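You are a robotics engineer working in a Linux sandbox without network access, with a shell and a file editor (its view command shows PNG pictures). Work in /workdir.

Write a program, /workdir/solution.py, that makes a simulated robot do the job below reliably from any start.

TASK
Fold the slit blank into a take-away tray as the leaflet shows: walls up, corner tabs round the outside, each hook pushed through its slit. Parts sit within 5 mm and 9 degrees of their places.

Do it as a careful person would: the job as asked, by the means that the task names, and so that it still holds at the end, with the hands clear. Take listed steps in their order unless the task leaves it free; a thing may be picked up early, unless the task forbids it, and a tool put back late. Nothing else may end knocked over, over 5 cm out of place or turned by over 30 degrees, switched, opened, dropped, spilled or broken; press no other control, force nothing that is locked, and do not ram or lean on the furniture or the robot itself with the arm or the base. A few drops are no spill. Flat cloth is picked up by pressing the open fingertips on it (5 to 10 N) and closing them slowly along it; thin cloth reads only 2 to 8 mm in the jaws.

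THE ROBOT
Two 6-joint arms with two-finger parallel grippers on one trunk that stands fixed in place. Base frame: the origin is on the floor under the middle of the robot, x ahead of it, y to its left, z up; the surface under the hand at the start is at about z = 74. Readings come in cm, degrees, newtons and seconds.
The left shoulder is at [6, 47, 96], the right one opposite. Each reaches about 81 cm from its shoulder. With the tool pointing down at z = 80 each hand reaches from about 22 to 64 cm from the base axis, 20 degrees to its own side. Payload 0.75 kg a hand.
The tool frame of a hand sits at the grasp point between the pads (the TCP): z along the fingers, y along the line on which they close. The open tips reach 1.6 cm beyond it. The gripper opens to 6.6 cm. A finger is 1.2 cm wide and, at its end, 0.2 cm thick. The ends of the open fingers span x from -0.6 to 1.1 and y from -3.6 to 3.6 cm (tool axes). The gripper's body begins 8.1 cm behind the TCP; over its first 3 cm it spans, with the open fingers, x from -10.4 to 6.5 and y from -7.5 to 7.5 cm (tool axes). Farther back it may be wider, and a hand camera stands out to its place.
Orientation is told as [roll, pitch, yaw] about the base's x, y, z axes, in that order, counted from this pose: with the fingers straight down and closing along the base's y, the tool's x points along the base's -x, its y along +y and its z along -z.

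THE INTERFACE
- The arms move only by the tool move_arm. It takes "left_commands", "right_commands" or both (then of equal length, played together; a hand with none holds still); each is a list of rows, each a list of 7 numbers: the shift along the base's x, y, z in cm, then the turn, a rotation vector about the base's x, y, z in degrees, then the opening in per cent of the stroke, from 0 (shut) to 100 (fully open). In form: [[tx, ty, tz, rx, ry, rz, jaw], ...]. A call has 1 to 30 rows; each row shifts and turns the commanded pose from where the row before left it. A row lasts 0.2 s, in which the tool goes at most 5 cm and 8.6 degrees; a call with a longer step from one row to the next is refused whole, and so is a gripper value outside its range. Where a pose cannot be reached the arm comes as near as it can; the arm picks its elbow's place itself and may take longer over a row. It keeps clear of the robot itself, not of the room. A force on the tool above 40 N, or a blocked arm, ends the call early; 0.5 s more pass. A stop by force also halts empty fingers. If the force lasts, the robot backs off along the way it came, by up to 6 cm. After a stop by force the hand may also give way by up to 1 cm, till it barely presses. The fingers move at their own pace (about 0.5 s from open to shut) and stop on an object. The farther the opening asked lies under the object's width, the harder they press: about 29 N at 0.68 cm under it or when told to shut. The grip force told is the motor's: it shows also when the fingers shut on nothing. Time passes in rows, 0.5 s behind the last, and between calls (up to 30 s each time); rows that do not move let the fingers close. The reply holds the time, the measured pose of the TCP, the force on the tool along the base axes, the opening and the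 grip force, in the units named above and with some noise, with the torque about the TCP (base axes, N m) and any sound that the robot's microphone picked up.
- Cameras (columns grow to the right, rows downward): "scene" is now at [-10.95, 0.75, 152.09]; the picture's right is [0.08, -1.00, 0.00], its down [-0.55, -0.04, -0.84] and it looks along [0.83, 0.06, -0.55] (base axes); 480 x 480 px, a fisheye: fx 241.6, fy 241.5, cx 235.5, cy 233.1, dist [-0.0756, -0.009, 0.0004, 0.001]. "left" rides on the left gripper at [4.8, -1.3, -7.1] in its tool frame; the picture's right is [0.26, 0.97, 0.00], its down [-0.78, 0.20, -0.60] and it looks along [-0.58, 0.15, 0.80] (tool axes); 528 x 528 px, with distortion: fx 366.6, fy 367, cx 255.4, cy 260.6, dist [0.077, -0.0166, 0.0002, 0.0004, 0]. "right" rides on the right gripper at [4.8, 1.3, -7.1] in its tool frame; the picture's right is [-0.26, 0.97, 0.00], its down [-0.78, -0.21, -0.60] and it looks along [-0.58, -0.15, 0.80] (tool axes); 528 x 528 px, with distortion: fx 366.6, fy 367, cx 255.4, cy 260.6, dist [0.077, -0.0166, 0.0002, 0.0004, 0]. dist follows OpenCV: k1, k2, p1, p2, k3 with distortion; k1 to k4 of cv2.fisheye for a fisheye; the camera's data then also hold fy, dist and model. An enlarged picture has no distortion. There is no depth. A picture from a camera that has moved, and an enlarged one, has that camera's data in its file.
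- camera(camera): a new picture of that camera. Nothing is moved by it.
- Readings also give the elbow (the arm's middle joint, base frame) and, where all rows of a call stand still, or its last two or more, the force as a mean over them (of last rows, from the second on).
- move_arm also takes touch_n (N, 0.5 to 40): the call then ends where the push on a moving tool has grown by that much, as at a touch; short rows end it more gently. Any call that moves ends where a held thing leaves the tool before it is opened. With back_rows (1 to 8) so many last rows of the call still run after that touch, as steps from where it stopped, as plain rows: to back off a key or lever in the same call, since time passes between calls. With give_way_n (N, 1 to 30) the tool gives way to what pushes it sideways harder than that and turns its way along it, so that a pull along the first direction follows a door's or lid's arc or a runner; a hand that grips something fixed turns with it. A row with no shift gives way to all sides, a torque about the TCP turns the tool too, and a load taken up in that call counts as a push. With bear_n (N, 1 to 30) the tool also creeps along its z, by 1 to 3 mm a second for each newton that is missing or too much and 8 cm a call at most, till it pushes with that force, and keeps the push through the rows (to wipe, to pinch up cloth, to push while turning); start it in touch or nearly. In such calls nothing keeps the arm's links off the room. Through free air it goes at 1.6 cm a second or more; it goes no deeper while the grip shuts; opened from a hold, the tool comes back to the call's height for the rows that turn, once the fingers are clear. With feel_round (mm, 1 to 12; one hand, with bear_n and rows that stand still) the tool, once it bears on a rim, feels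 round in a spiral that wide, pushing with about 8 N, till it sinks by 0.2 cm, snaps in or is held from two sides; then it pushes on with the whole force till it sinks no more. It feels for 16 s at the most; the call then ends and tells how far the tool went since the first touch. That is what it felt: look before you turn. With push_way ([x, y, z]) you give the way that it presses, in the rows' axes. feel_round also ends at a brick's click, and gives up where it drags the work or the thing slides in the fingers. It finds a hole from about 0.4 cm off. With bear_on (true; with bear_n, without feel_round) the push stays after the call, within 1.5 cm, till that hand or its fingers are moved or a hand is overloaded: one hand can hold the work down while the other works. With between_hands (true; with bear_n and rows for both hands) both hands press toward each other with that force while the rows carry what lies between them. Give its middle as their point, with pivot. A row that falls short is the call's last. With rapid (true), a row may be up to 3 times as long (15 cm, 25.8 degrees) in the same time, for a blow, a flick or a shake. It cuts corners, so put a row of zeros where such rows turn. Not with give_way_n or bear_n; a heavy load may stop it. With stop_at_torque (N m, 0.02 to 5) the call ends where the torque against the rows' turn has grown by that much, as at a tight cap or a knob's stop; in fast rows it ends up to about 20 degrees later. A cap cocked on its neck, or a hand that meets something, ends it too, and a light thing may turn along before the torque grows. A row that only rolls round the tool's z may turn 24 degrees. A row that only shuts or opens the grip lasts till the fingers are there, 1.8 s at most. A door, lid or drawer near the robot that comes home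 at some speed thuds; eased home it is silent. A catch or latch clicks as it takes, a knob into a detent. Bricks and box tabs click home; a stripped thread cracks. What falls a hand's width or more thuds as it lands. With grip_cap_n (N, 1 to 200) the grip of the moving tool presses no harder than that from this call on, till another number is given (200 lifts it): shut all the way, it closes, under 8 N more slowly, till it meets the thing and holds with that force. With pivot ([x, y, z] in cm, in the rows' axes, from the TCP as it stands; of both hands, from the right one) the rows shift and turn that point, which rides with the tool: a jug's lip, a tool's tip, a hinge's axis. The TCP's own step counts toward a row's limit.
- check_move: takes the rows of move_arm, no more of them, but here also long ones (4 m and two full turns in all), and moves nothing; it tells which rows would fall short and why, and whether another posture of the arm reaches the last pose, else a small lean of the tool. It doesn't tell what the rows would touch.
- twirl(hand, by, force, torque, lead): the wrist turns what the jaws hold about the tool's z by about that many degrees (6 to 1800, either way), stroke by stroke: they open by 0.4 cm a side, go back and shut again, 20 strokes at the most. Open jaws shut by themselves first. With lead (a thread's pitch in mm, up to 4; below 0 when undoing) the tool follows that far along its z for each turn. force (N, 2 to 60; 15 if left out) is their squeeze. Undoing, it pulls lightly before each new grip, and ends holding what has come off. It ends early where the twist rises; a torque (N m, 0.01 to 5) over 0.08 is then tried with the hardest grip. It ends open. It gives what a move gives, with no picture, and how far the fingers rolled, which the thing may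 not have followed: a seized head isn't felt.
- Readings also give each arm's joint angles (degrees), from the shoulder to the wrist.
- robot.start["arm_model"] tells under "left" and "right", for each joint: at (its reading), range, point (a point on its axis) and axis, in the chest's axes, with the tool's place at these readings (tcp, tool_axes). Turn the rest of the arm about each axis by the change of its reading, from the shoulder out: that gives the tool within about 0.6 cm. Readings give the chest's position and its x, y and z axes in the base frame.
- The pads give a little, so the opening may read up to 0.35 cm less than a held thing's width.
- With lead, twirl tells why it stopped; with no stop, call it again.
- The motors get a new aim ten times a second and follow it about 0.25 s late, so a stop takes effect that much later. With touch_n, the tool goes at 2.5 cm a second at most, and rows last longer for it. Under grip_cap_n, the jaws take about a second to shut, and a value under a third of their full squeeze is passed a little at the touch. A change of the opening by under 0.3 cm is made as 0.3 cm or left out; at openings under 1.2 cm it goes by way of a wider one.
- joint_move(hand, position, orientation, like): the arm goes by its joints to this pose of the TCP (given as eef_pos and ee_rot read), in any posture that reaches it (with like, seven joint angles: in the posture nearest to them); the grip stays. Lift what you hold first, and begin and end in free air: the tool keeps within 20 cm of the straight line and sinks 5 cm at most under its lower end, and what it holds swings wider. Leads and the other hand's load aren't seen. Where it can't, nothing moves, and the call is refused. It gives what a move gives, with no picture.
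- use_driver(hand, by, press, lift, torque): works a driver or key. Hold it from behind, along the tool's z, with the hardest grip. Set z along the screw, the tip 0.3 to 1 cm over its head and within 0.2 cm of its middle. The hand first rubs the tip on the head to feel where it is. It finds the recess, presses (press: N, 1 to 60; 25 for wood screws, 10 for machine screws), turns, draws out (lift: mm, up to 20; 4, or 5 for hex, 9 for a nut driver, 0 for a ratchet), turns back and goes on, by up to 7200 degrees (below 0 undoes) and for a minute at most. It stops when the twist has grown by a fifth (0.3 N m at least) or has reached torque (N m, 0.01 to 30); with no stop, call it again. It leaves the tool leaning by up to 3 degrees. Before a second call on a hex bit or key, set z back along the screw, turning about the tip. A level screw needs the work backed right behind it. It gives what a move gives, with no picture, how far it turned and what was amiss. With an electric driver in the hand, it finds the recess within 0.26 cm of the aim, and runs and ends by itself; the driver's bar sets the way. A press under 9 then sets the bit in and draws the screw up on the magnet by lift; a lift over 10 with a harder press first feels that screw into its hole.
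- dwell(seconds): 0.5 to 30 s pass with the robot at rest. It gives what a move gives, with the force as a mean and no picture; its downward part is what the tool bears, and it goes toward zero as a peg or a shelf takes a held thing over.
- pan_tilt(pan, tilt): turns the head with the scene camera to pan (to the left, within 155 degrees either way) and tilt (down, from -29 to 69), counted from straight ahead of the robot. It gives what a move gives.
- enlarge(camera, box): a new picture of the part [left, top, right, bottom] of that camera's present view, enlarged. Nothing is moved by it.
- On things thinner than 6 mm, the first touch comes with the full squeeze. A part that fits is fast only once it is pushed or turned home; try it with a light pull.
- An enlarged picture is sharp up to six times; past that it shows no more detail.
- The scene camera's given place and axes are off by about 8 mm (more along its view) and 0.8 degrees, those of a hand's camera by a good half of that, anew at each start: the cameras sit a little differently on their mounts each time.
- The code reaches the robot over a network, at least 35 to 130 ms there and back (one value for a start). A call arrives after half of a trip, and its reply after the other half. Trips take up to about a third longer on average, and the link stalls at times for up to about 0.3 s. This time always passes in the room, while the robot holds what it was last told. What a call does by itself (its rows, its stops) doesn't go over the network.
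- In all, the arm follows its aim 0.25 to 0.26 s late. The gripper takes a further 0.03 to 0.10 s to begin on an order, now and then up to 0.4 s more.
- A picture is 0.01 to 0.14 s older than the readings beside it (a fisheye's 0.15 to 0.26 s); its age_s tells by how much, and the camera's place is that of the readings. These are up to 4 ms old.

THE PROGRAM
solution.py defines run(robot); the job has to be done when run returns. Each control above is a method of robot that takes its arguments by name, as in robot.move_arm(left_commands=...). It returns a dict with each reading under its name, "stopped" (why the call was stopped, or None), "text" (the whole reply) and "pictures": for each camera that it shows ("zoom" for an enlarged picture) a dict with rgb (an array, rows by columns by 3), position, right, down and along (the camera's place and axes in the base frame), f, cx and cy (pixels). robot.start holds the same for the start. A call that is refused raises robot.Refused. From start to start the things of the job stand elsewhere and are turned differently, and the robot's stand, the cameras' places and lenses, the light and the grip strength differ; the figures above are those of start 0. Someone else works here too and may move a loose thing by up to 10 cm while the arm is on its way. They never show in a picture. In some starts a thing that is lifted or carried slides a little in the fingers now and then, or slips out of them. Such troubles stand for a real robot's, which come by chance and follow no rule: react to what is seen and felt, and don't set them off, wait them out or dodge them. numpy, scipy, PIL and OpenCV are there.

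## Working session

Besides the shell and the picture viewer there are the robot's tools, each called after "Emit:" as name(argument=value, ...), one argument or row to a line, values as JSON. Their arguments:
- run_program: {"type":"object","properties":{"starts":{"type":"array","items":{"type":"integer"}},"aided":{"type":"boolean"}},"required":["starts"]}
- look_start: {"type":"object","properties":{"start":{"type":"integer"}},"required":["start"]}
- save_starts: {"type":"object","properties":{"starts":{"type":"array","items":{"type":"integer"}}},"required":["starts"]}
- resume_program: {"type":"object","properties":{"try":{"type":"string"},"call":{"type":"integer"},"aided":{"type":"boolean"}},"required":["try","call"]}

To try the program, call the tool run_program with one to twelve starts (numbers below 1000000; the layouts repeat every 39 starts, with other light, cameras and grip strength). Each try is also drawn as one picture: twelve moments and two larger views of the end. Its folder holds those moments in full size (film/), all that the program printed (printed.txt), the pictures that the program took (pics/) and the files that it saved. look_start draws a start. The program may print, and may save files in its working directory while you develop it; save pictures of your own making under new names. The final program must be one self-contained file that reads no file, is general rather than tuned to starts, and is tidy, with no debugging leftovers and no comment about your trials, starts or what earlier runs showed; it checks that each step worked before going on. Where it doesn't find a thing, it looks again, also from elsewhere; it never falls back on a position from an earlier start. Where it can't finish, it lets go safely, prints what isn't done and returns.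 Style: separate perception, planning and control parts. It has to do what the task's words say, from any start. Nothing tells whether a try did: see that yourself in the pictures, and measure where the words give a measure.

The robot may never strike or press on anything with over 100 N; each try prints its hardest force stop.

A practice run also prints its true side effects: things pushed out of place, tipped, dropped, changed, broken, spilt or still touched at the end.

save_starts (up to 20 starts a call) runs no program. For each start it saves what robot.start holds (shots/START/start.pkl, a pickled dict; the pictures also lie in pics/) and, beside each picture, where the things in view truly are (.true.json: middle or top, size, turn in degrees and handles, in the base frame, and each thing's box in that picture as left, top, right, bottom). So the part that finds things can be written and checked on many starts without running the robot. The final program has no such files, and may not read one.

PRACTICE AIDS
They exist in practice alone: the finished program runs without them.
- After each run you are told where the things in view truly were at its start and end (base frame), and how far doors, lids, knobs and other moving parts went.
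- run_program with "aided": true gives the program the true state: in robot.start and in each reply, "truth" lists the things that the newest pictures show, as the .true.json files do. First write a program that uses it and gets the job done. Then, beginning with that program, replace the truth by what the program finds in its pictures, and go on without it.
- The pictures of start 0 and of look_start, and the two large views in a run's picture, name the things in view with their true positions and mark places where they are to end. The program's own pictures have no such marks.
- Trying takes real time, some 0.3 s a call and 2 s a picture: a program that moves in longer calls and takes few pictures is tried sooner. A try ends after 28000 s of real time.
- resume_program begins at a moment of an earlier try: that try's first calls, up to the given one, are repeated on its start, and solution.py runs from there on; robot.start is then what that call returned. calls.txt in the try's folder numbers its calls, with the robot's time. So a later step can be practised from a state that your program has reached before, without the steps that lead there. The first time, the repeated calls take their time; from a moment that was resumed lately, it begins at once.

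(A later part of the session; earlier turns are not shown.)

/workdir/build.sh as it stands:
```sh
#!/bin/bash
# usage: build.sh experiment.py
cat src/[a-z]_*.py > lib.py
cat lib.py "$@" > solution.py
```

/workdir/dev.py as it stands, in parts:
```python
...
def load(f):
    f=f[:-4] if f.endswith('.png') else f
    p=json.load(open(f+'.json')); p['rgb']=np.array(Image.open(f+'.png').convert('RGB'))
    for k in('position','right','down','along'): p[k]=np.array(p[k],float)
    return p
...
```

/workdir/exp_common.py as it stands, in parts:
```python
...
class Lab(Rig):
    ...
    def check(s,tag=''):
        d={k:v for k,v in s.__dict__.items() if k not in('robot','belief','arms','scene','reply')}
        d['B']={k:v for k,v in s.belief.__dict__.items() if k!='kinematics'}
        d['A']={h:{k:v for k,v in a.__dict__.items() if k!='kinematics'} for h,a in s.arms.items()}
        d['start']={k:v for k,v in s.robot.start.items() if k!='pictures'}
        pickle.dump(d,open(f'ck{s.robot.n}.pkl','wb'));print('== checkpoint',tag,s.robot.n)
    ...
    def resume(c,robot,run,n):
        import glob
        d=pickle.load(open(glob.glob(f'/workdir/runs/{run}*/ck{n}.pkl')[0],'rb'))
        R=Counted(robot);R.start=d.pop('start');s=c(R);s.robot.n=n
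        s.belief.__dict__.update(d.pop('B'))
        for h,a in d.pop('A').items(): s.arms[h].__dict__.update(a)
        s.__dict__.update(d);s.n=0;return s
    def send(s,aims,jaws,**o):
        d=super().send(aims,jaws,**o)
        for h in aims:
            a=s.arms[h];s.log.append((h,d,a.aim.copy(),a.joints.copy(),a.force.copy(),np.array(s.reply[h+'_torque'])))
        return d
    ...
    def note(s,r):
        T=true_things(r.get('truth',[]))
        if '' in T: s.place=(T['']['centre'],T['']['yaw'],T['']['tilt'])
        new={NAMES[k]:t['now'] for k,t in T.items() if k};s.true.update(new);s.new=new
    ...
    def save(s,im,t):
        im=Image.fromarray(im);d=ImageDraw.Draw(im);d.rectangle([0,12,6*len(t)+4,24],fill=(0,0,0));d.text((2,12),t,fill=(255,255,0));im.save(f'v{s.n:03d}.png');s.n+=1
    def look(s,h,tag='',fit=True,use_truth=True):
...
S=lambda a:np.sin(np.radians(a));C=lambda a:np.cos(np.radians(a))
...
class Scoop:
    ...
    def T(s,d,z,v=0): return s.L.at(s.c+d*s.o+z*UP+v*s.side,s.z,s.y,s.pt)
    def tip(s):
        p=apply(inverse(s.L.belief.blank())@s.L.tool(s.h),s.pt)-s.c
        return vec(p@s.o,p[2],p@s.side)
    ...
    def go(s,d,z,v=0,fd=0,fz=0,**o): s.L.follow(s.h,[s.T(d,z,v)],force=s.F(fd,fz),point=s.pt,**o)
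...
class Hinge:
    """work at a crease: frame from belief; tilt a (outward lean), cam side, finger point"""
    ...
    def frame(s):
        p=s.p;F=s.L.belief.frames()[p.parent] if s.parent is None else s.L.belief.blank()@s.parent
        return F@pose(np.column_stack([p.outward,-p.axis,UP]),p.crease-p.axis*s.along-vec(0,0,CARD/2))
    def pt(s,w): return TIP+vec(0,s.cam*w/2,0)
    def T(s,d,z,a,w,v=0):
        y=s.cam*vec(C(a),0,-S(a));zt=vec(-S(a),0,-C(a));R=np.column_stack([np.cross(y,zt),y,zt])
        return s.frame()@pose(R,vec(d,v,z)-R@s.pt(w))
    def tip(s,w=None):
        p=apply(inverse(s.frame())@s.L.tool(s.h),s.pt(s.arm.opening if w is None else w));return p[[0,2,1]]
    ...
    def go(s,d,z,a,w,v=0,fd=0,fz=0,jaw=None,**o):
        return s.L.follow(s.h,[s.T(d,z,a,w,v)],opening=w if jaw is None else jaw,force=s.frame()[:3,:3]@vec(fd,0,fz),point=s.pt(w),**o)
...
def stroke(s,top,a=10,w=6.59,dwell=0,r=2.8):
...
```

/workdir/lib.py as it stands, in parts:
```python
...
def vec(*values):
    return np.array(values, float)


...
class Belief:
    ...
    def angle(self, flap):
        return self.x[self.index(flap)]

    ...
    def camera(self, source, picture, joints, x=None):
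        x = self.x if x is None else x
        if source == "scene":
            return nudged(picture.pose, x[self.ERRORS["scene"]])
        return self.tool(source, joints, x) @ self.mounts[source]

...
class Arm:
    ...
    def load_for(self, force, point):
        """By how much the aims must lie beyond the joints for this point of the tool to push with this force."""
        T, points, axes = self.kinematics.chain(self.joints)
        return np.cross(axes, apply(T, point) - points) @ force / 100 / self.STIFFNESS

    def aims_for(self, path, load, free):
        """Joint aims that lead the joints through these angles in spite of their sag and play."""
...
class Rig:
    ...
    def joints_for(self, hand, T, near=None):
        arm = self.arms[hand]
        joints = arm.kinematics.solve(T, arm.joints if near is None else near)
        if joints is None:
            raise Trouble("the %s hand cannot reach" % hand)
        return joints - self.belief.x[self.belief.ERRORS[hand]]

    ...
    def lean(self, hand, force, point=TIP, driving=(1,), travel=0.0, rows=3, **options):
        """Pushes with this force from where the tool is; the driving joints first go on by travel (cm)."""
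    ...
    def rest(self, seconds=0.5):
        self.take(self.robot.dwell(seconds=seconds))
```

```bash
cd /workdir; cut -c1-150 runs/031*/printed.txt | head -42; cat runs/030*/calls.txt | head -30 | cut -c1-200
```

```text
 left 158 0.99 corr [ 0.49 -0.08 -0.09 -1.25 -0.41  1.51] tip [-16.88   2.5    2.11]  ([35.3, 4.5, 74.1], -80.0, 0)
 left 160 0.99 corr [ 0.01  0.03  0.01 -0.07 -0.04  0.05] tip [-16.21   1.98   1.53]  ([35.3, 4.5, 74.1], -80.0, 0)
TRY 10 11 4
  down       [ 4.14 -0.09  0.05] F [-0.3  1.   4.6] dq [0. 0. 0. 0. 0. 0.] aim [ 0.07 -0.02 -0.13 -0.55  0.43  0.39] 
  half       [ 3.91 -0.09  0.05] F [14.5  5.8 14. ] dq [ 0.41  0.09 -0.19 -0.61 -0.29  1.08] aim [ 1.46  0.01 -1.1   0.19 -0.64 -0.05] 
  full       [ 3.75 -0.11  0.02] F [17.3  2.9  9.9] dq [ 0.58  0.19 -0.35 -0.77 -0.48  1.46] aim [ 2.45 -0.31 -1.4   0.83 -0.72 -0.43] 
  k0.30      [ 3.74 -0.11  0.01] F [17.3  2.6  4.2] dq [ 0.63  0.18 -0.33 -0.81 -0.51  1.04] aim [ 2.39 -0.92 -1.48  0.87 -0.51 -0.  ] 
  k0.50      [ 3.73 -0.09  0.01] F [19.5  4.2 -0.8] dq [ 0.6   0.18 -0.39 -0.67 -0.34  0.71] aim [ 2.43 -1.34 -1.45  0.73 -0.56  0.33] 0.6
  k0.70      [ 3.73 -0.07  0.01] F [14.9  0.3 -5.7] dq [ 0.59  0.21 -0.53 -0.74 -0.1   0.78] aim [ 2.44 -1.78 -1.36  0.8  -0.7   0.26] 0.7
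  k0.85      [ 3.73 -0.07  0.01] F [ 9.6 -2.3 -7.5] dq [ 0.59  0.21 -0.54 -0.75 -0.1   0.89] aim [ 2.45 -2.1  -1.38  0.81 -0.6   0.15] 0.8
  k1.00      [ 3.72 -0.06  0.  ] F [10.8 -2.7 -9.6] dq [ 0.64  0.18 -0.5  -0.85 -0.17  0.81] aim [ 2.4  -2.37 -1.45  0.91 -0.45  0.23] 0.9
  k1.50      [ 3.71 -0.06 -0.  ] F [10.9 -3.4 -9.4] dq [ 0.64  0.19 -0.53 -0.85 -0.15  0.82] aim [ 2.4  -2.49 -1.43  0.65 -0.34  0.32] 1.0
  k2.00      [ 3.7   0.16 -0.01] F [11.  -0.2 -9.5] dq [ 0.67 -0.17 -0.49 -1.1   0.07  1.18] aim [ 2.37 -2.23 -1.5   0.63 -0.43  0.06] 4.1
  k3.00      [ 3.7   0.29 -0.01] F [  9.9  -1.7 -10.1] dq [ 0.67 -0.37 -0.5  -1.18  0.26  1.37] aim [ 2.37 -2.23 -1.47  0.6  -0.36  0.02] 5.9
 left 161 0.99 corr [-0.01  0.02 -0.01 -0.05 -0.04 -0.04] tip [-16.31   1.9    1.5 ]  ([35.4, 4.4, 74.1], -80.0, 0)
TRY 10 11 2
  down       [ 4.18 -0.12  0.04] F [2.1 2.8 3.9] dq [0. 0. 0. 0. 0. 0.] aim [ 0.04 -0.16 -0.35 -0.14  0.18  0.2 ] 
  half       [ 3.74 -0.12  0.08] F [11.4  5.2  6.6] dq [ 0.7   0.27 -0.58 -0.73  0.07  0.5 ] aim [ 1.09 -0.26 -1.09  0.64 -0.52 -0.24] 
  full       [ 3.72 -0.12  0.08] F [19.7  5.3  4.3] dq [ 0.67  0.39 -0.8  -0.65  0.41  0.33] aim [ 2.28 -0.6  -1.33  1.03 -1.13 -0.07] 
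  k0.30      [ 3.71 -0.12  0.07] F [16.2  3.   1.3] dq [ 0.66  0.41 -0.85 -0.63  0.44  0.22] aim [ 2.3  -1.18 -1.32  0.89 -0.99  0.12] 
  k0.50      [ 3.7  -0.13  0.07] F [14.   1.5 -2.8] dq [ 0.72  0.4  -0.8  -0.73  0.33  0.25] aim [ 2.26 -1.56 -1.39  0.91 -0.77  0.15] 0.0
  k0.70      [ 3.7  -0.14  0.06] F [13.5 -0.2 -6.3] dq [ 0.63  0.41 -0.81 -0.45  0.35 -0.07] aim [ 2.36 -1.95 -1.4   0.53 -0.68  0.53] 0.1
  k0.85      [ 3.71 -0.12  0.06] F [ 8.8 -0.8 -7.9] dq [ 0.66  0.41 -0.85 -0.62  0.45  0.11] aim [ 2.35 -2.23 -1.37  0.64 -0.7   0.39] 0.1
  k1.00      [ 3.7  -0.    0.04] F [11.  -0.8 -9.8] dq [ 0.68  0.22 -0.84 -0.83  0.53  0.51] aim [ 2.34 -2.32 -1.4   0.79 -0.68  0.03] 1.7
  k1.50      [3.7  0.01 0.04] F [11.8  0.2 -9.2] dq [ 0.68  0.2  -0.84 -0.84  0.54  0.52] aim [ 2.34 -2.41 -1.39  0.74 -0.57  0.09] 1.9
  k2.00      [3.71 0.12 0.04] F [12.4 -0.7 -9.4] dq [ 0.67  0.02 -0.81 -0.87  0.71  0.45] aim [ 2.35 -2.33 -1.41  0.71 -0.61  0.23] 3.6
  k3.00      [3.67 0.24 0.05] F [10.2 -1.8 -9.8] dq [ 0.68 -0.18 -0.81 -0.78  0.84  0.41] aim [ 2.33 -2.33 -1.39  0.51 -0.47  0.42] 5.5
 left 161 0.98 corr [-0.04  0.01 -0.04 -0.12 -0.09 -0.04] tip [-16.41   2.04   2.08]  ([35.4, 4.4, 74.1], -80.0, 0)
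TRY 20 11 4
  down       [ 4.09 -0.11  0.14] F [ 0.2 -1.   4.7] dq [0. 0. 0. 0. 0. 0.] aim [-0.04 -0.01 -0.17 -0.23  0.14  0.03] 
  half       [ 3.87 -0.1   0.14] F [11.9  4.2 12. ] dq [ 0.26  0.11 -0.22 -0.01 -0.2   0.85] aim [ 1.47 -0.04 -0.82  1.1  -0.66 -1.32] 
  full       [ 3.76 -0.14  0.11] F [17.3  5.   7.2] dq [ 0.36  0.18 -0.24  0.48 -0.38 -0.27] aim [ 2.51 -0.32 -1.24  0.77 -0.58 -0.18] 
  k0.30      [ 3.76 -0.13  0.1 ] F [14.9  2.9  1.5] dq [ 0.46  0.16 -0.23  0.15 -0.46 -0.22] aim [ 2.41 -0.91 -1.3   0.9  -0.33 -0.06] 
  k0.50      [ 3.76 -0.14  0.11] F [13.1  0.8 -2.5] dq [ 0.5   0.18 -0.29 -0.12 -0.4  -0.02] aim [ 2.38 -1.33 -1.29  1.04 -0.29 -0.14] 0.4
  k0.70      [ 3.73 -0.1   0.09] F [12.  -1.6 -4.7] dq [ 0.5   0.21 -0.48 -0.52 -0.12  0.32] aim [ 2.38 -1.76 -1.14  1.31 -0.46 -0.36] 1.0
  k0.85      [ 3.73 -0.09  0.09] F [10.  -3.2 -8.4] dq [ 0.5   0.19 -0.48 -0.56 -0.14  0.45] aim [ 2.38 -2.05 -1.17  1.24 -0.36 -0.41] 1.0
  k1.00      [3.73 0.05 0.1 ] F [11.2 -0.4 -9.5] dq [ 0.57 -0.06 -0.49 -1.16  0.01  1.31] aim [ 2.32 -2.1  -1.19  1.74 -0.43 -1.18] 2.8
  k1.50      [3.71 0.06 0.09] F [ 9.9 -3.6 -8.3] dq [ 0.53 -0.07 -0.46 -0.9  -0.01  1.04] aim [ 2.36 -2.21 -1.2   1.27 -0.3  -0.67] 3.0
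  k2.00      [3.71 0.1  0.09] F [ 9.4 -2.7 -9. ] dq [ 0.57 -0.16 -0.41 -1.01 -0.08  1.15] aim [ 2.32 -2.23 -1.25  1.15 -0.12 -0.53] 3.6
  k3.00      [3.67 0.25 0.08] F [  8.5  -3.5 -10.3] dq [ 0.59 -0.38 -0.48 -1.38  0.15  1.58] aim [ 2.3  -2.24 -1.23  1.08 -0.14 -0.46] 6.0
 left 162 0.99 corr [-0.03  0.11  0.03  0.16 -0.06  0.16] tip [-16.25   1.9    1.54]  ([35.5, 4.4, 74.1], -80.0, 0)
TRY 10 16 4
1 2.2 s pan_tilt
2 5.8 s move_arm
3 6.8 s dwell
4 6.9 s camera
5 9.4 s move_arm
6 10.2 s move_arm
7 11.4 s move_arm
8 12.5 s move_arm
9 14.9 s move_arm
10 16.1 s move_arm
11 17.1 s dwell
12 17.2 s camera
13 18.3 s move_arm
14 19.4 s dwell
15 19.4 s camera
16 20.5 s move_arm
17 21.3 s move_arm
18 22.6 s move_arm
19 24.3 s move_arm
20 25.1 s move_arm
21 28.1 s move_arm
22 28.1 s camera
23 29.1 s move_arm
24 29.9 s move_arm
25 30.9 s dwell
26 31.1 s camera
27 32.4 s move_arm
28 33.1 s move_arm
29 36.5 s move_arm
30 36.6 s camera
```

```bash
cd /workdir; cat >> exp_common.py <<'EOF'
def lift2(L,h,flap,along,cam,a=10,P=11,tops=(8,15,25,35,50),gap=.3,press=3,w=6.59,far=True,pics=True):
    s=Hinge(L,h,flap,along,cam,show=False);r=3.79;A=s.arm;pt=s.pt(w)
    if far: s.go(r+1.5,6,a,w);s.go(r+1.5,1.6,a,w);L.rest();L.look(h)
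    s.go(r+gap+.3,1.0,a,w);L.rest();L.look(h)
    s.go(r+gap,.7,a,w);s.go(r+gap,.35,a,w);o=[s.tip(w)]
    L.lean(h,vec(0,0,-press),pt,travel=s.tip()[1]-.03);o.append(s.tip(w))
    d0,z0,v0=s.tip(w);A.goal=A.joints.copy();R=s.frame()[:3,:3]
    s.go(r-.05,z0,a,w,v0,fd=-P*.5,fz=-press,free=False,speed=.1);o.append(s.tip(w))
    s.go(r-.05,z0,a,w,v0,fd=-P,fz=-press,free=False,speed=.1);o.append(s.tip(w))
    d1,z1,v1=s.tip(w);t0=0;print('lift',*o)
    for top in tops:
        if np.hypot(s.tip(w)[0]-d1+r,s.tip(w)[1]-z1)<r-.4: break
        ts=np.linspace(t0,top,int(np.ceil((top-t0)/(2 if top<16 else 3.5)))+1)[1:];aims=[];q=None;a0=A.aim.copy()
        for t in ts:
            q=L.joints_for(h,s.T(d1-r+r*C(t),z1+r*S(t),a,w,v1),q);p=np.interp(t,[25,50],[P,P*.7])
            aims+=A.aims_for([q],A.load_for(R@(p*vec(-C(t),0,-S(t))+1*vec(-S(t),0,C(t))),pt),False)
        if t0==0: aims=[a0+(aims[0]-a0)*k/6 for k in range(1,6)]+aims
        L.send({h:aims},{h:[A.jaw]*len(aims)});t0=top
        d,z,v=s.tip(w);print('   to',top,'at %.1f r %.2f v %.2f'%(np.degrees(np.arctan2(z-z1,d-d1+r)),np.hypot(z-z1,d-d1+r),v),R.T@A.force,end=' ')
        if pics: L.note(L.robot.camera(camera=h))
        print(L.new.get(flap))
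    d,z,v=s.tip(w);s.go(d+.9,z+.5,a,w,free=False);s.go(r+1,z+.3,a,w);L.rest();L.look(h,'released')
    s.show=True
    return s
EOF
cat > e11.py <<'EOF'
def run(robot):
    L=Lab.resume(robot,'030',8)
    s=lift2(L,'left',('end',-1),-2,1);L.check('end lifted')
    if L.belief.angle(s.flap)>8:
        for dw in (0,0,0,25,0): stroke(s,90,dwell=dw)
        L.rest(25);L.look('left','later')
    s.go(5,8,10,6.6)
    L.check('end 90')
    s=lift2(L,'left',('side',1),11,1);L.check('side lifted')
    if L.belief.angle(s.flap)>8:
        stroke(s,90,dwell=25);stroke(s,90);L.check('side 90')
EOF
./build.sh exp_common.py e11.py
```

```text
(no output)
```

Emit:
resume_program(
  try="030_start2",
  call=8,
  aided=true,
)

```text
start 2: the program ran to its end; ended at 53 s after 43 calls; force stops 0; side effects: hooked tray is still touched; picture: runs/032_start2/film.png
truly, at the start (base frame, cm): slit tray blank middle [35.3, 4.4, 74.1], turned -80.0 degrees; slit tray blank right end wall middle [38.3, -12.2, 74.1], turned to 0.0 degrees (shut 90.0, open 0.0); slit tray blank front right corner tab middle [25.5, -14.4, 74.1], turned to 0.0 degrees (shut 90.0, open 0.0); slit tray blank left end wall middle [32.4, 21.1, 74.1], turned to 0.0 degrees (shut 90.0, open 0.0); slit tray blank front side wall middle [22.8, 2.2, 74.1], turned to 0.0 degrees (shut 90.0, open 0.0); slit tray blank back left corner tab middle [45.1, 23.3, 74.1], turned to 0.0 degrees (shut 90.0, open 0.0); slit tray blank back right corner tab middle [51.0, -9.9, 74.1], turned to 0.0 degrees (shut 90.0, open 0.0); slit tray blank back left hook middle [44.7, 25.4, 74.1], turned to 0.0 degrees (shut 90.0, open 0.0); slit tray blank back right hook middle [51.4, -12.0, 74.1], turned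 to 0.0 degrees (shut 90.0, open 0.0); slit tray blank back side wall middle [47.9, 6.7, 74.1], turned to 0.0 degrees (shut 90.0, open 0.0); tray leaflet middle [72.1, -5.3, 87.3], turned -78.0 degrees
truly, at the end (base frame, cm): slit tray blank middle [35.2, 4.5, 74.1], turned -80.0 degrees; slit tray blank back left corner tab middle [44.9, 23.4, 74.1], turned to 0.0 degrees (shut 90.0, open 0.0); slit tray blank back side wall middle [47.8, 6.8, 74.1], turned to 0.4 degrees (shut 90.0, open 0.0); slit tray blank left end wall middle [32.2, 21.2, 74.1], turned to 0.0 degrees (shut 90.0, open 0.0); slit tray blank front side wall middle [22.7, 2.2, 74.1], turned to 0.0 degrees (shut 90.0, open 0.0); slit tray blank right end wall middle [38.3, -12.1, 74.1], turned to 0.0 degrees (shut 90.0, open 0.0); slit tray blank back right corner tab middle [51.0, -9.7, 74.1], turned to 0.0 degrees (shut 90.0, open 0.0); slit tray blank front right corner tab middle [25.6, -14.4, 74.1], turned to 0.0 degrees (shut 90.0, open 0.0); tray leaflet middle [72.1, -5.3, 87.3], turned -78.0 degrees
truly, parts that move: slit tray blank right end wall turns from 90 (shut) to 0 (open) degrees: 0 at the start, 0 to 0 on the way, 0 at the end; slit tray blank front right corner tab turns from 90 (shut) to 0 (open) degrees: 0 at the start, 0 to 0 on the way, 0 at the end; slit tray blank left end wall turns from 90 (shut) to 0 (open) degrees: 0 at the start, 0 to 11.4 on the way, 0 at the end; slit tray blank front side wall turns from 90 (shut) to 0 (open) degrees: 0 at the start, 0 to 0 on the way, 0 at the end; slit tray blank back left corner tab turns from 90 (shut) to 0 (open) degrees: 0 at the start, 0 to 0 on the way, 0 at the end; slit tray blank back right corner tab turns from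 90 (shut) to 0 (open) degrees: 0 at the start, 0 to 0 on the way, 0 at the end; slit tray blank back left hook turns from 90 (shut) to 0 (open) degrees: 0 at the start, 0 to 0 on the way, -0 at the end; slit tray blank back right hook turns from 90 (shut) to 0 (open) degrees: 0 at the start, 0 to 0 on the way, -0 at the end
 left 158 0.99 corr [ 0.49 -0.09 -0.07 -1.24 -0.33  1.63] tip [-16.94   2.46   2.12]  ([35.3, 4.5, 74.1], -80.0, 0)
 left 161 0.99 corr [-0.    0.03  0.02 -0.1  -0.03 -0.03] tip [-16.16   1.96   1.5 ]  ([35.3, 4.5, 74.1], -80.0, 0)
lift [4.18 0.31 0.01] [ 4.16 -0.06 -0.02] [ 3.77 -0.04 -0.08] [ 3.74 -0.04 -0.08]
   to 8 at 4.5 r 3.76 v -0.09 [12.16 -0.7  -9.9 ] 5.1
   to 15 at 10.7 r 3.78 v -0.12 [11.49  0.13 -9.5 ] 11.4
   to 25 at 48.5 r 2.60 v 0.61 [ 0.16  1.49 -6.8 ] 0.0
released left 162 0.99 corr [-0.03  0.01 -0.02 -0.04  0.05 -0.01] tip [-16.48   2.17   2.86]  ([35.4, 4.4, 74.1], -80.0, 0)
== checkpoint end lifted 30
== checkpoint end 90 31
 left 168 0.91 corr [-0.38 -0.33 -0.08 -0.14 -0.23  0.27] tip [-10.69  12.5    2.  ]  ([35.4, 4.4, 74.1], -80.0, 0)
 left 151 0.92 corr [0.03 0.03 0.09 0.16 0.1  0.01] tip [-10.96  12.12   1.75]  ([35.4, 4.4, 74.1], -80.0, 0)
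lift [ 4.05  0.26 -0.  ] [ 3.95 -0.13  0.11] [ 3.78 -0.14  0.12] [ 3.74 -0.13  0.16]
   to 8 at 3.3 r 3.65 v 0.30 [16.6  -4.31 -6.9 ] 3.3
   to 15 at 10.0 r 2.30 v -0.38 [10.64 -7.5  -5.5 ] 0.4
released left 124 0.93 corr [ 0.11 -0.04  0.03  0.02  0.01 -0.17] tip [-11.2   12.77   1.21]  ([35.2, 4.5, 74.1], -80.0, 0)
== checkpoint side lifted 51
```

```bash
cd /workdir; sed -e 's/corr.*tip/tip/' runs/032*/printed.txt | cut -c1-130
```

```text
 left 158 0.99 tip [-16.94   2.46   2.12]  ([35.3, 4.5, 74.1], -80.0, 0)
 left 161 0.99 tip [-16.16   1.96   1.5 ]  ([35.3, 4.5, 74.1], -80.0, 0)
lift [4.18 0.31 0.01] [ 4.16 -0.06 -0.02] [ 3.77 -0.04 -0.08] [ 3.74 -0.04 -0.08]
   to 8 at 4.5 r 3.76 v -0.09 [12.16 -0.7  -9.9 ] 5.1
   to 15 at 10.7 r 3.78 v -0.12 [11.49  0.13 -9.5 ] 11.4
   to 25 at 48.5 r 2.60 v 0.61 [ 0.16  1.49 -6.8 ] 0.0
released left 162 0.99 tip [-16.48   2.17   2.86]  ([35.4, 4.4, 74.1], -80.0, 0)
== checkpoint end lifted 30
== checkpoint end 90 31
 left 168 0.91 tip [-10.69  12.5    2.  ]  ([35.4, 4.4, 74.1], -80.0, 0)
 left 151 0.92 tip [-10.96  12.12   1.75]  ([35.4, 4.4, 74.1], -80.0, 0)
lift [ 4.05  0.26 -0.  ] [ 3.95 -0.13  0.11] [ 3.78 -0.14  0.12] [ 3.74 -0.13  0.16]
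   to 8 at 3.3 r 3.65 v 0.30 [16.6  -4.31 -6.9 ] 3.3
   to 15 at 10.0 r 2.30 v -0.38 [10.64 -7.5  -5.5 ] 0.4
released left 124 0.93 tip [-11.2   12.77   1.21]  ([35.2, 4.5, 74.1], -80.0, 0)
== checkpoint side lifted 51
```

```bash
cd /workdir; cat > e11.py <<'EOF'
def run(robot):
    L=Lab.resume(robot,'030',8)
    s=lift2(L,'left',('end',-1),-2,1,tops=np.arange(4,53,3));L.check('end lifted')
    if L.belief.angle(s.flap)<8: s=lift2(L,'left',('end',-1),-2,1,a=25,tops=np.arange(4,53,3));L.check('end lifted')
    if L.belief.angle(s.flap)>8:
        for dw in (0,0,0,25,0): stroke(s,90,dwell=dw)
        L.rest(25);L.look('left','later')
    s.go(5,8,10,6.6)
    L.check('end 90')
    s=lift2(L,'left',('side',1),11,1,a=25,P=14,tops=np.arange(4,53,3));L.check('side lifted')
    if L.belief.angle(s.flap)>8:
        stroke(s,90,dwell=25);stroke(s,90);L.check('side 90')
EOF
./build.sh exp_common.py e11.py; cat > p.sh <<'EOF'
#!/bin/bash
d=$(ls -d runs/${1:-}* | tail -1); echo $d; sed -e 's/corr.*tip/tip/' $d/printed.txt | cut -c1-${2:-150}
EOF
chmod +x p.sh
```

```text
(no output)
```

Emit:
resume_program(
  try="030_start2",
  call=8,
  aided=true,
)

```text
start 2: the program ran to its end; ended at 175 s after 144 calls; force stops 0; side effects: hooked tray is still touched; picture: runs/033_start2/film.png
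truly, at the start (base frame, cm): slit tray blank middle [35.3, 4.4, 74.1], turned -80.0 degrees; slit tray blank right end wall middle [38.3, -12.2, 74.1], turned to 0.0 degrees (shut 90.0, open 0.0); slit tray blank front right corner tab middle [25.5, -14.4, 74.1], turned to 0.0 degrees (shut 90.0, open 0.0); slit tray blank left end wall middle [32.4, 21.1, 74.1], turned to 0.0 degrees (shut 90.0, open 0.0); slit tray blank front side wall middle [22.8, 2.2, 74.1], turned to 0.0 degrees (shut 90.0, open 0.0); slit tray blank back left corner tab middle [45.1, 23.3, 74.1], turned to 0.0 degrees (shut 90.0, open 0.0); slit tray blank back right corner tab middle [51.0, -9.9, 74.1], turned to 0.0 degrees (shut 90.0, open 0.0); slit tray blank back left hook middle [44.7, 25.4, 74.1], turned to 0.0 degrees (shut 90.0, open 0.0); slit tray blank back right hook middle [51.4, -12.0, 74.1], turned to 0.0 degrees (shut 90.0, open 0.0); slit tray blank back side wall middle [47.9, 6.7, 74.1], turned to 0.0 degrees (shut 90.0, open 0.0); tray leaflet middle [72.1, -5.3, 87.3], turned -78.0 degrees
truly, at the end (base frame, cm): slit tray blank middle [35.2, 4.6, 74.1], turned -79.0 degrees; slit tray blank back left corner tab middle [44.7, 23.5, 74.1], turned to 0.0 degrees (shut 90.0, open 0.0); slit tray blank back side wall middle [47.7, 7.0, 74.1], turned to 0.4 degrees (shut 90.0, open 0.0); slit tray blank left end wall middle [32.1, 20.6, 75.5], turned to 47.7 degrees (shut 90.0, open 0.0); slit tray blank front side wall middle [22.6, 2.2, 74.1], turned to 0.0 degrees (shut 90.0, open 0.0); slit tray blank right end wall middle [38.3, -12.1, 74.1], turned to 0.0 degrees (shut 90.0, open 0.0); slit tray blank back right corner tab middle [51.0, -9.5, 74.1], turned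 to 0.0 degrees (shut 90.0, open 0.0); slit tray blank front right corner tab middle [25.6, -14.4, 74.1], turned to 0.0 degrees (shut 90.0, open 0.0); tray leaflet middle [72.1, -5.3, 87.3], turned -78.0 degrees
truly, parts that move: slit tray blank right end wall turns from 90 (shut) to 0 (open) degrees: 0 at the start, 0 to 0 on the way, 0 at the end; slit tray blank front right corner tab turns from 90 (shut) to 0 (open) degrees: 0 at the start, 0 to 0 on the way, 0 at the end; slit tray blank left end wall turns from 90 (shut) to 0 (open) degrees: 0 at the start, 0 to 85.8 on the way, 47.7 at the end; slit tray blank front side wall turns from 90 (shut) to 0 (open) degrees: 0 at the start, 0 to 0 on the way, 0 at the end; slit tray blank back left corner tab turns from 90 (shut) to 0 (open) degrees: 0 at the start, 0 to 0 on the way, 0 at the end; slit tray blank back right corner tab turns from 90 (shut) to 0 (open) degrees: 0 at the start, 0 to 0 on the way, 0 at the end; slit tray blank back left hook turns from 90 (shut) to 0 (open) degrees: 0 at the start, 0 to 0 on the way, -0 at the end; slit tray blank back right hook turns from 90 (shut) to 0 (open) degrees: 0 at the start, 0 to 0 on the way, -0 at the end
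1.9 r 3.71 v -0.40 [ 6.24 -0.88 -8.5 ] 29.0
   to 37 at 34.4 r 3.69 v -0.38 [ 6.19 -0.57 -7.3 ] 31.6
   to 40 at 35.9 r 3.71 v -0.38 [ 6.82  0.14 -8.  ] 32.8
   to 43 at 52.5 r 3.25 v 0.34 [-0.74 -0.18 -6.5 ] 11.8
released left 132 0.89 corr [-0.06  0.06  0.03  0.06  0.13  0.02] tip [-16.87   2.     4.22] E-=12 ([35.4, 4.4, 74.1], -80.0, 0)
== checkpoint end lifted 80
    pushed [ 0.32  2.74 -0.35] w 6.61 [11.36  4.14  2.7 ] 0.1
pushed E-=84 ([35.5, 4.4, 74.1], -80.0, 0)
released left 78 0.92 corr [ 0.01  0.05  0.08  0.13 -0.18  0.27] tip [-16.37   2.19   3.77] E-=41 ([35.5, 4.4, 74.1], -80.0, 0)
    pushed [ 0.35  2.66 -0.21] w 6.61 [11.77  6.51  3.8 ] 0.0
pushed E-=85 ([35.5, 4.4, 74.1], -80.0, 0)
released left 81 0.90 corr [-0.03 -0.01  0.02  0.06 -0.05  0.03] tip [-16.34   2.04   3.59] E-=43 ([35.5, 4.4, 74.1], -80.0, 0)
    pushed [ 0.31  2.69 -0.16] w 6.61 [12.26  5.81  2.3 ] 0.1
pushed E-=86 ([35.5, 4.4, 74.1], -80.0, 0)
released left 83 0.94 corr [-0.01 -0.02  0.01  0.02  0.    0.01] tip [-16.22   2.08   3.67] E-=45 ([35.5, 4.4, 74.1], -80.0, 0)
    pushed [ 0.39  2.74 -0.14] w 6.61 [11.27  5.98  2.6 ] 0.0
pushed E-=84 ([35.5, 4.4, 74.1], -80.0, 0)
released left 77 0.87 corr [ 0.    0.   -0.   -0.01  0.    0.05] tip [-16.37   2.     3.57] E-=48 ([35.5, 4.4, 74.1], -80.0, 0)
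    pushed [ 0.38  2.73 -0.18] w 6.61 [11.1   6.72  1.5 ] 0.2
pushed E-=84 ([35.5, 4.4, 74.1], -80.0, 0)
released left 74 0.87 corr [ 0.   -0.02 -0.   -0.01 -0.06 -0.  ] tip [-16.32   2.08   3.64] E-=48 ([35.5, 4.4, 74.1], -80.0, 0)
later left 76 0.88 corr [-0.   -0.   -0.   -0.   -0.02 -0.01] tip [-16.32   2.08   3.64] E-=48 ([35.5, 4.4, 74.1], -80.0, 0)
== checkpoint end 90 124
 left 200 0.94 corr [-0.44 -0.18 -0.03 -0.28 -0.07 -0.09] tip [-10.85  12.71   3.  ] E-=48 ([35.5, 4.4, 74.1], -80.0, 0)
 left 183 0.92 corr [ 0.04 -0.03  0.02 -0.04 -0.04 -0.04] tip [-10.92  12.3    2.4 ] E-=48 ([35.5, 4.4, 74.1], -80.0, 0)
lift [3.95 0.27 0.1 ] [ 3.9  -0.09  0.15] [ 3.72 -0.07  0.05] [ 3.66 -0.06  0.09]
   to 4 at 3.5 r 3.58 v 0.17 [ 9.25  4.8  -4.5 ] 1.3
   to 7 at 3.5 r 3.56 v 0.18 [17.67 -2.85 -4.3 ] 1.4
   to 10 at 3.6 r 3.54 v 0.20 [21.44 -5.73 -5.8 ] 1.4
   to 13 at 5.8 r 3.53 v 0.23 [ 27.59 -11.26  -6.3 ] 3.7
   to 16 at 8.0 r 3.47 v 0.30 [ 28.03 -11.64  -7.4 ] 5.6
   to 19 at 8.5 r 3.37 v 0.41 [ 25.53 -10.8   -7.4 ] 5.8
released left 126 0.64 corr [ 0.06 -0.04  0.03 -0.08 -0.26  0.11] tip [-10.97  12.81   2.07] E-=48 ([35.2, 4.6, 74.1], -79.0, 0)
== checkpoint side lifted 152
```

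```bash
cd /workdir; ./p.sh
```

```text
runs/033_start2
 left 159 0.99 tip [-16.9    2.45   2.05]  ([35.3, 4.5, 74.1], -80.0, 0)
 left 162 0.99 tip [-16.19   1.91   1.5 ]  ([35.3, 4.5, 74.1], -80.0, 0)
lift [ 4.05  0.33 -0.06] [ 4.14 -0.11  0.06] [ 3.79 -0.13  0.03] [ 3.77 -0.14  0.02]
   to 4 at 1.9 r 3.77 v 0.01 [11.85 -0.14 -9.3 ] 1.7
   to 7 at 4.9 r 3.76 v 0.01 [ 9.92 -1.93 -8.9 ] 4.8
   to 10 at 7.0 r 3.75 v 0.02 [11.11 -0.31 -9.7 ] 6.9
   to 13 at 10.4 r 3.76 v -0.00 [11.37 -1.17 -9.3 ] 10.1
   to 16 at 12.7 r 3.77 v -0.02 [10.37 -1.1  -9.8 ] 12.1
   to 19 at 40.0 r 2.51 v 0.78 [ 0.56 -0.3  -7.1 ] 0.0
released left 160 0.99 tip [-16.57   1.95   2.35]  ([35.4, 4.4, 74.1], -80.0, 0)
== checkpoint end lifted 36
 left 164 0.98 tip [-17.34   1.86   2.87]  ([35.4, 4.4, 74.1], -80.0, 0)
 left 164 0.98 tip [-16.5    1.91   2.32]  ([35.4, 4.4, 74.1], -80.0, 0)
lift [4.06 0.35 0.03] [ 4.13 -0.11  0.07] [ 3.76 -0.14 -0.23] [ 3.75 -0.15 -0.23]
   to 4 at 1.4 r 3.78 v -0.33 [10.58 -1.63 -7.6 ] 0.5
   to 7 at 4.4 r 3.72 v -0.36 [10.06 -0.52 -9.4 ] 2.8
   to 10 at 9.1 r 3.69 v -0.37 [ 9.33 -3.55 -9.2 ] 7.1
   to 13 at 11.3 r 3.70 v -0.39 [ 8.56 -1.58 -9.  ] 10.0
   to 16 at 12.9 r 3.71 v -0.38 [ 9.78 -0.98 -9.3 ] 11.2
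   to 19 at 16.2 r 3.72 v -0.39 [ 9.44 -0.01 -8.9 ] 14.2
   to 22 at 17.9 r 3.72 v -0.40 [11.44 -0.76 -8.7 ] 15.8
   to 25 at 23.0 r 3.71 v -0.38 [ 8.44 -1.67 -8.3 ] 21.3
   to 28 at 25.1 r 3.71 v -0.37 [ 7.84 -1.05 -8.7 ] 22.8
   to 31 at 27.0 r 3.73 v -0.38 [ 7.21 -1.15 -8.3 ] 24.2
   to 34 at 31.9 r 3.71 v -0.40 [ 6.24 -0.88 -8.5 ] 29.0
   to 37 at 34.4 r 3.69 v -0.38 [ 6.19 -0.57 -7.3 ] 31.6
   to 40 at 35.9 r 3.71 v -0.38 [ 6.82  0.14 -8.  ] 32.8
   to 43 at 52.5 r 3.25 v 0.34 [-0.74 -0.18 -6.5 ] 11.8
released left 132 0.89 tip [-16.87   2.     4.22] E-=12 ([35.4, 4.4, 74.1], -80.0, 0)
== checkpoint end lifted 80
    pushed [ 0.32  2.74 -0.35] w 6.61 [11.36  4.14  2.7 ] 0.1
pushed E-=84 ([35.5, 4.4, 74.1], -80.0, 0)
released left 78 0.92 tip [-16.37   2.19   3.77] E-=41 ([35.5, 4.4, 74.1], -80.0, 0)
    pushed [ 0.35  2.66 -0.21] w 6.61 [11.77  6.51  3.8 ] 0.0
pushed E-=85 ([35.5, 4.4, 74.1], -80.0, 0)
released left 81 0.90 tip [-16.34   2.04   3.59] E-=43 ([35.5, 4.4, 74.1], -80.0, 0)
    pushed [ 0.31  2.69 -0.16] w 6.61 [12.26  5.81  2.3 ] 0.1
pushed E-=86 ([35.5, 4.4, 74.1], -80.0, 0)
released left 83 0.94 tip [-16.22   2.08   3.67] E-=45 ([35.5, 4.4, 74.1], -80.0, 0)
    pushed [ 0.39  2.74 -0.14] w 6.61 [11.27  5.98  2.6 ] 0.0
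pushed E-=84 ([35.5, 4.4, 74.1], -80.0, 0)
released left 77 0.87 tip [-16.37   2.     3.57] E-=48 ([35.5, 4.4, 74.1], -80.0, 0)
    pushed [ 0.38  2.73 -0.18] w 6.61 [11.1   6.72  1.5 ] 0.2
pushed E-=84 ([35.5, 4.4, 74.1], -80.0, 0)
released left 74 0.87 tip [-16.32   2.08   3.64] E-=48 ([35.5, 4.4, 74.1], -80.0, 0)
later left 76 0.88 tip [-16.32   2.08   3.64] E-=48 ([35.5, 4.4, 74.1], -80.0, 0)
== checkpoint end 90 124
 left 200 0.94 tip [-10.85  12.71   3.  ] E-=48 ([35.5, 4.4, 74.1], -80.0, 0)
 left 183 0.92 tip [-10.92  12.3    2.4 ] E-=48 ([35.5, 4.4, 74.1], -80.0, 0)
lift [3.95 0.27 0.1 ] [ 3.9  -0.09  0.15] [ 3.72 -0.07  0.05] [ 3.66 -0.06  0.09]
   to 4 at 3.5 r 3.58 v 0.17 [ 9.25  4.8  -4.5 ] 1.3
   to 7 at 3.5 r 3.56 v 0.18 [17.67 -2.85 -4.3 ] 1.4
   to 10 at 3.6 r 3.54 v 0.20 [21.44 -5.73 -5.8 ] 1.4
   to 13 at 5.8 r 3.53 v 0.23 [ 27.59 -11.26  -6.3 ] 3.7
   to 16 at 8.0 r 3.47 v 0.30 [ 28.03 -11.64  -7.4 ] 5.6
   to 19 at 8.5 r 3.37 v 0.41 [ 25.53 -10.8   -7.4 ] 5.8
released left 126 0.64 tip [-10.97  12.81   2.07] E-=48 ([35.2, 4.6, 74.1], -79.0, 0)
== checkpoint side lifted 152
```

```bash
cd /workdir; python3 -c "
import pickle,numpy as np
np.set_printoptions(precision=2,suppress=True,linewidth=200)
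d=pickle.load(open('runs/033_start2/ck80.pkl','rb'))
p=None
for h,ok,aim,q,F,M in d['log'][7:]:
    if p is not None: print(q,'daim',aim-p,'err',aim-q,M)
    p=aim
"
```

```text
[ 39.56  25.35 117.47  11.13  31.42  38.55] daim [ 0.39  0.74 -0.58 -0.17 -0.26  0.52] err [ 0.27 -0.2  -0.78 -0.1   0.17  0.41] [-0.09 -0.17  0.07]
[ 39.62  25.84 117.51  11.6   30.6   38.34] daim [-0.    0.55  0.06  0.54 -0.83 -0.29] err [ 0.2  -0.14 -0.77 -0.02  0.16  0.32] [ 0.23  0.2  -0.08]
[ 39.65  26.61 117.35  11.65  30.54  38.42] daim [-0.2   0.72  0.57  0.04 -0.19 -0.32] err [-0.03 -0.19 -0.05 -0.03  0.02 -0.08] [0.14 0.17 0.02]
[ 40.18  26.89 116.82  10.85  30.49  39.51] daim [ 1.79  0.3  -1.48 -0.07 -0.54  0.65] err [ 1.23 -0.17 -1.    0.7  -0.48 -0.52] [ 0.23 -0.01  0.12]
[ 40.16  26.95 116.72  11.    30.63  39.17] daim [ 1.16 -0.22 -0.46  0.48 -0.27  0.01] err [ 2.41 -0.46 -1.36  1.03 -0.88 -0.17] [ 0.31 -0.2  -0.01]
[ 40.25  26.8  116.65  10.72  30.89  39.01] daim [ 0.01 -2.11 -0.14 -0.5   0.68  0.11] err [ 2.33 -2.41 -1.43  0.8  -0.46  0.1 ] [-0.01 -0.17  0.12]
[ 40.26  26.44 116.75  10.67  31.    39.08] daim [ 0.   -0.24  0.02 -0.14  0.31  0.17] err [ 2.32 -2.29 -1.5   0.71 -0.26  0.2 ] [-0.02 -0.14  0.1 ]
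[ 40.3   26.25 116.7   10.59  31.23  39.21] daim [-0.01 -0.22 -0.06 -0.14  0.32  0.19] err [ 2.27 -2.32 -1.51  0.66 -0.17  0.26] [ 0.02 -0.17  0.09]
[ 40.28  25.94 116.64  10.54  31.64  38.98] daim [-0.01 -0.21 -0.04 -0.14  0.33  0.2 ] err [ 2.28 -2.22 -1.48  0.57 -0.25  0.69] [ 0.07 -0.27 -0.01]
[ 40.25  25.77 116.51  10.57  32.01  38.96] daim [ 0.06 -0.19 -0.11 -0.14  0.34  0.21] err [ 2.37 -2.24 -1.46  0.39 -0.29  0.93] [ 0.02 -0.28 -0.08]
[ 42.67  24.95 115.76  11.16  32.03  39.32] daim [ 0.04 -0.18 -0.08 -0.14  0.34  0.22] err [-0.02 -1.6  -0.8  -0.35  0.03  0.79] [ 0.01 -0.03 -0.03]
[ 41.36  24.58 115.13   9.64  33.93  41.64] daim [-1.52 -0.42 -0.74 -1.18  2.47  1.69] err [-0.23 -1.65 -0.9  -0.    0.6   0.16] [-0.21 -0.2   0.07]
[ 39.08  23.05 118.45  10.65  32.66  38.9 ] daim [-2.36 -1.49  4.39  1.44 -2.05 -3.44] err [-0.3  -1.61  0.17  0.43 -0.17 -0.54] [ 0.15  0.19 -0.07]
[ 31.62  12.29 127.4   39.05  30.61   7.4 ] daim [ -7.45 -10.55   8.89  28.19  -1.54 -31.2 ] err [-0.31 -1.4   0.11  0.22  0.34 -0.24] [ 0.08 -0.27  0.04]
[ 31.4   19.81 128.48  51.45  25.28  -6.85] daim [ -0.     8.8    0.9   12.4   -5.99 -13.83] err [-0.08 -0.12 -0.06  0.22 -0.31  0.18] [-0.03  0.2  -0.13]
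[ 32.67  21.43 127.17  51.75  24.43  -5.57] daim [ 1.47  1.6  -2.09  0.21 -0.71  1.12] err [ 0.12 -0.14 -0.84  0.14 -0.17  0.01] [-0.04  0.21 -0.22]
[ 33.09  22.1  126.72  52.21  24.11  -5.67] daim [ 0.42  0.75 -0.49  0.5  -0.29 -0.42] err [ 0.12 -0.07 -0.88  0.18 -0.15 -0.3 ] [-0.05  0.23 -0.2 ]
[ 33.09  22.85 126.34  52.83  23.97  -6.55] daim [-0.32  0.62 -0.01  1.23 -0.34 -1.33] err [-0.2  -0.19 -0.52  0.78 -0.35 -0.76] [-0.03  0.25 -0.18]
[ 33.02  23.64 126.38  54.27  23.68  -8.34] daim [ 0.2   0.83  0.35 -0.74  0.36  0.75] err [ 0.07 -0.15 -0.2  -1.39  0.31  1.78] [-0.01  0.03  0.02]
[ 33.18  23.98 125.92  55.52  23.23  -9.32] daim [ 1.8   0.25 -1.07  2.18 -0.88 -1.42] err [ 1.71 -0.24 -0.82 -0.46 -0.13  1.35] [ 0.44  0.29 -0.22]
[ 33.23  24.01 125.84  55.18  23.22  -8.96] daim [ 1.17 -0.19 -0.42  0.15  0.05  0.01] err [ 2.83 -0.46 -1.16  0.03 -0.07  0.99] [0.38 0.18 0.07]
[ 33.24  23.97 125.42  53.27  23.58  -7.63] daim [-0.68 -1.87 -0.63 -1.76  0.85  1.25] err [ 2.14 -2.3  -1.37  0.18  0.43  0.92] [ 0.44 -0.17  0.14]
[ 33.25  23.68 125.37  52.89  23.76  -7.08] daim [ 0.01 -0.28  0.02 -0.71  0.16  0.79] err [ 2.14 -2.28 -1.3  -0.15  0.4   1.15] [ 0.41 -0.19  0.32]
[ 33.4   23.17 125.31  51.71  23.9   -5.63] daim [ 0.37 -0.27  0.03 -0.72  0.18  0.81] err [ 2.36 -2.05 -1.21  0.32  0.45  0.51] [ 0.29 -0.14  0.24]
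[ 33.46  22.9  125.37  51.36  23.86  -5.36] daim [ 0.03 -0.26 -0.05 -0.71  0.17  0.82] err [ 2.33 -2.04 -1.32 -0.05  0.65  1.06] [ 0.27 -0.18  0.24]
[ 33.48  22.73 125.37  51.07  23.96  -5.02] daim [ 0.07 -0.24 -0.07 -0.71  0.19  0.82] err [ 2.38 -2.1  -1.39 -0.47  0.74  1.54] [ 0.25 -0.2   0.24]
[ 33.52  22.39 125.32  50.39  24.19  -4.47] daim [ 0.05 -0.23 -0.06 -0.71  0.19  0.83] err [ 2.39 -1.99 -1.4  -0.5   0.7   1.82] [ 0.23 -0.25  0.19]
[ 33.47  22.35 124.97  49.21  24.76  -3.28] daim [ 0.06 -0.21 -0.07 -0.7   0.18  0.83] err [ 2.51 -2.17 -1.12 -0.01  0.31  1.47] [ 0.27 -0.29  0.16]
[ 33.63  21.85 124.95  48.63  24.9   -2.39] daim [ 0.06 -0.2  -0.09 -0.68  0.17  0.83] err [ 2.4  -1.87 -1.19 -0.12  0.34  1.4 ] [ 0.2  -0.1   0.12]
[ 33.79  21.63 124.97  48.33  24.83  -2.09] daim [-0.01 -0.18 -0.08 -0.69  0.18  0.83] err [ 2.24 -1.83 -1.29 -0.51  0.59  1.94] [ 0.17 -0.2   0.13]
[ 33.86  21.43 124.97  48.    24.85  -1.7 ] daim [ 0.   -0.17 -0.1  -0.68  0.18  0.83] err [ 2.18 -1.8  -1.39 -0.85  0.75  2.38] [ 0.22 -0.28  0.18]
[ 34.15  21.15 124.52  46.16  25.22   0.46] daim [ 0.01 -0.16 -0.12 -0.66  0.18  0.82] err [ 1.9  -1.68 -1.06  0.33  0.56  1.04] [ 0.17 -0.28  0.11]
[ 34.29  21.01 124.39  45.74  25.35   1.05] daim [ 0.03 -0.14 -0.14 -0.64  0.16  0.82] err [ 1.78 -1.69 -1.06  0.11  0.6   1.27] [ 0.16 -0.31  0.11]
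[ 34.27  20.93 124.24  45.41  25.65   1.34] daim [ 0.03 -0.13 -0.15 -0.63  0.17  0.81] err [ 1.84 -1.73 -1.08 -0.19  0.47  1.78] [ 0.18 -0.25  0.17]
[ 36.04  20.59 123.7   44.78  25.97   3.34] daim [ 0.04 -0.11 -0.17 -0.61  0.17  0.79] err [ 0.11 -1.5  -0.7  -0.16  0.32  0.58] [ 0.05 -0.27  0.11]
[ 34.9   19.26 124.39  43.65  26.41   4.6 ] daim [-1.33 -1.31  1.55 -1.14  0.4   1.19] err [-0.08 -1.48  0.15 -0.17  0.28  0.51] [-0.02 -0.16  0.13]
[ 32.07  18.02 127.44  46.73  26.31  -0.85] daim [-2.85 -1.16  3.    3.16 -0.12 -5.66] err [-0.11 -1.41  0.1  -0.09  0.27  0.3 ] [ 0.01  0.11 -0.09]
```

```bash
cd /workdir; ls runs/033*/pics | head -60 | tr '\n' ' '; python3 -c "
from PIL import Image
import glob
f=sorted(glob.glob('runs/033*/pics/*left.png'));print(len(f))
Image.open(f[14]).save('m0.png');print(f[14])"
```

```text
017_left.json 017_left.png 020_left.json 020_left.png 028_left.json 028_left.png 031_left.json 031_left.png 033_left.json 033_left.png 035_left.json 035_left.png 037_left.json 037_left.png 039_left.json 039_left.png 044_left.json 044_left.png 048_left.json 048_left.png 052_left.json 052_left.png 060_left.json 060_left.png 062_left.json 062_left.png 065_left.json 065_left.png 067_left.json 067_left.png 069_left.json 069_left.png 071_left.json 071_left.png 073_left.json 073_left.png 075_left.json 075_left.png 078_left.json 078_left.png 080_left.json 080_left.png 082_left.json 082_left.png 084_left.json 084_left.png 086_left.json 086_left.png 088_left.json 088_left.png 093_left.json 093_left.png 098_left.json 098_left.png 102_left.json 102_left.png 107_left.json 107_left.png 111_left.json 111_left.png 46
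runs/033_start2/pics/067_left.png
```

View /workdir/m0.png

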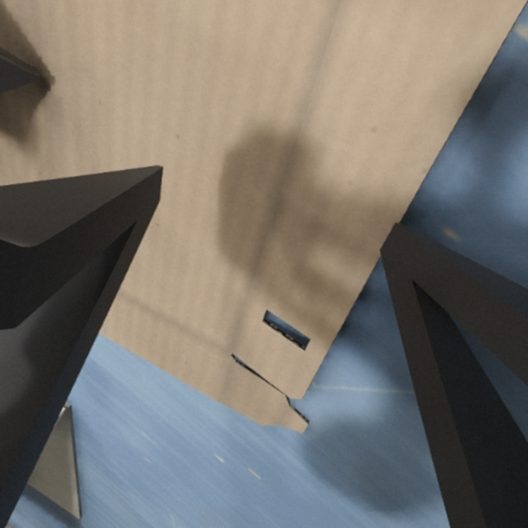

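```bash
cd /workdir; python3 -c "
from PIL import Image,ImageDraw
import glob,numpy as np
ns=['020','028','031','033','035','037','052','060','062','065','069','073','078','082','086']
W=Image.new('RGB',(5*240,3*300))
for k,n in enumerate(ns):
    im=Image.open(f'runs/033_start2/pics/{n}_left.png').crop((372,205,420,265)).resize((240,300),Image.BICUBIC)
    im=Image.fromarray((255*(np.asarray(im)/255.)**.6).astype('uint8'));ImageDraw.Draw(im).text((2,2),n,fill=(255,0,0))
    W.paste(im,(k%5*240,k//5*300))
W.save('m0.png')"
```

```text
(no output)
```

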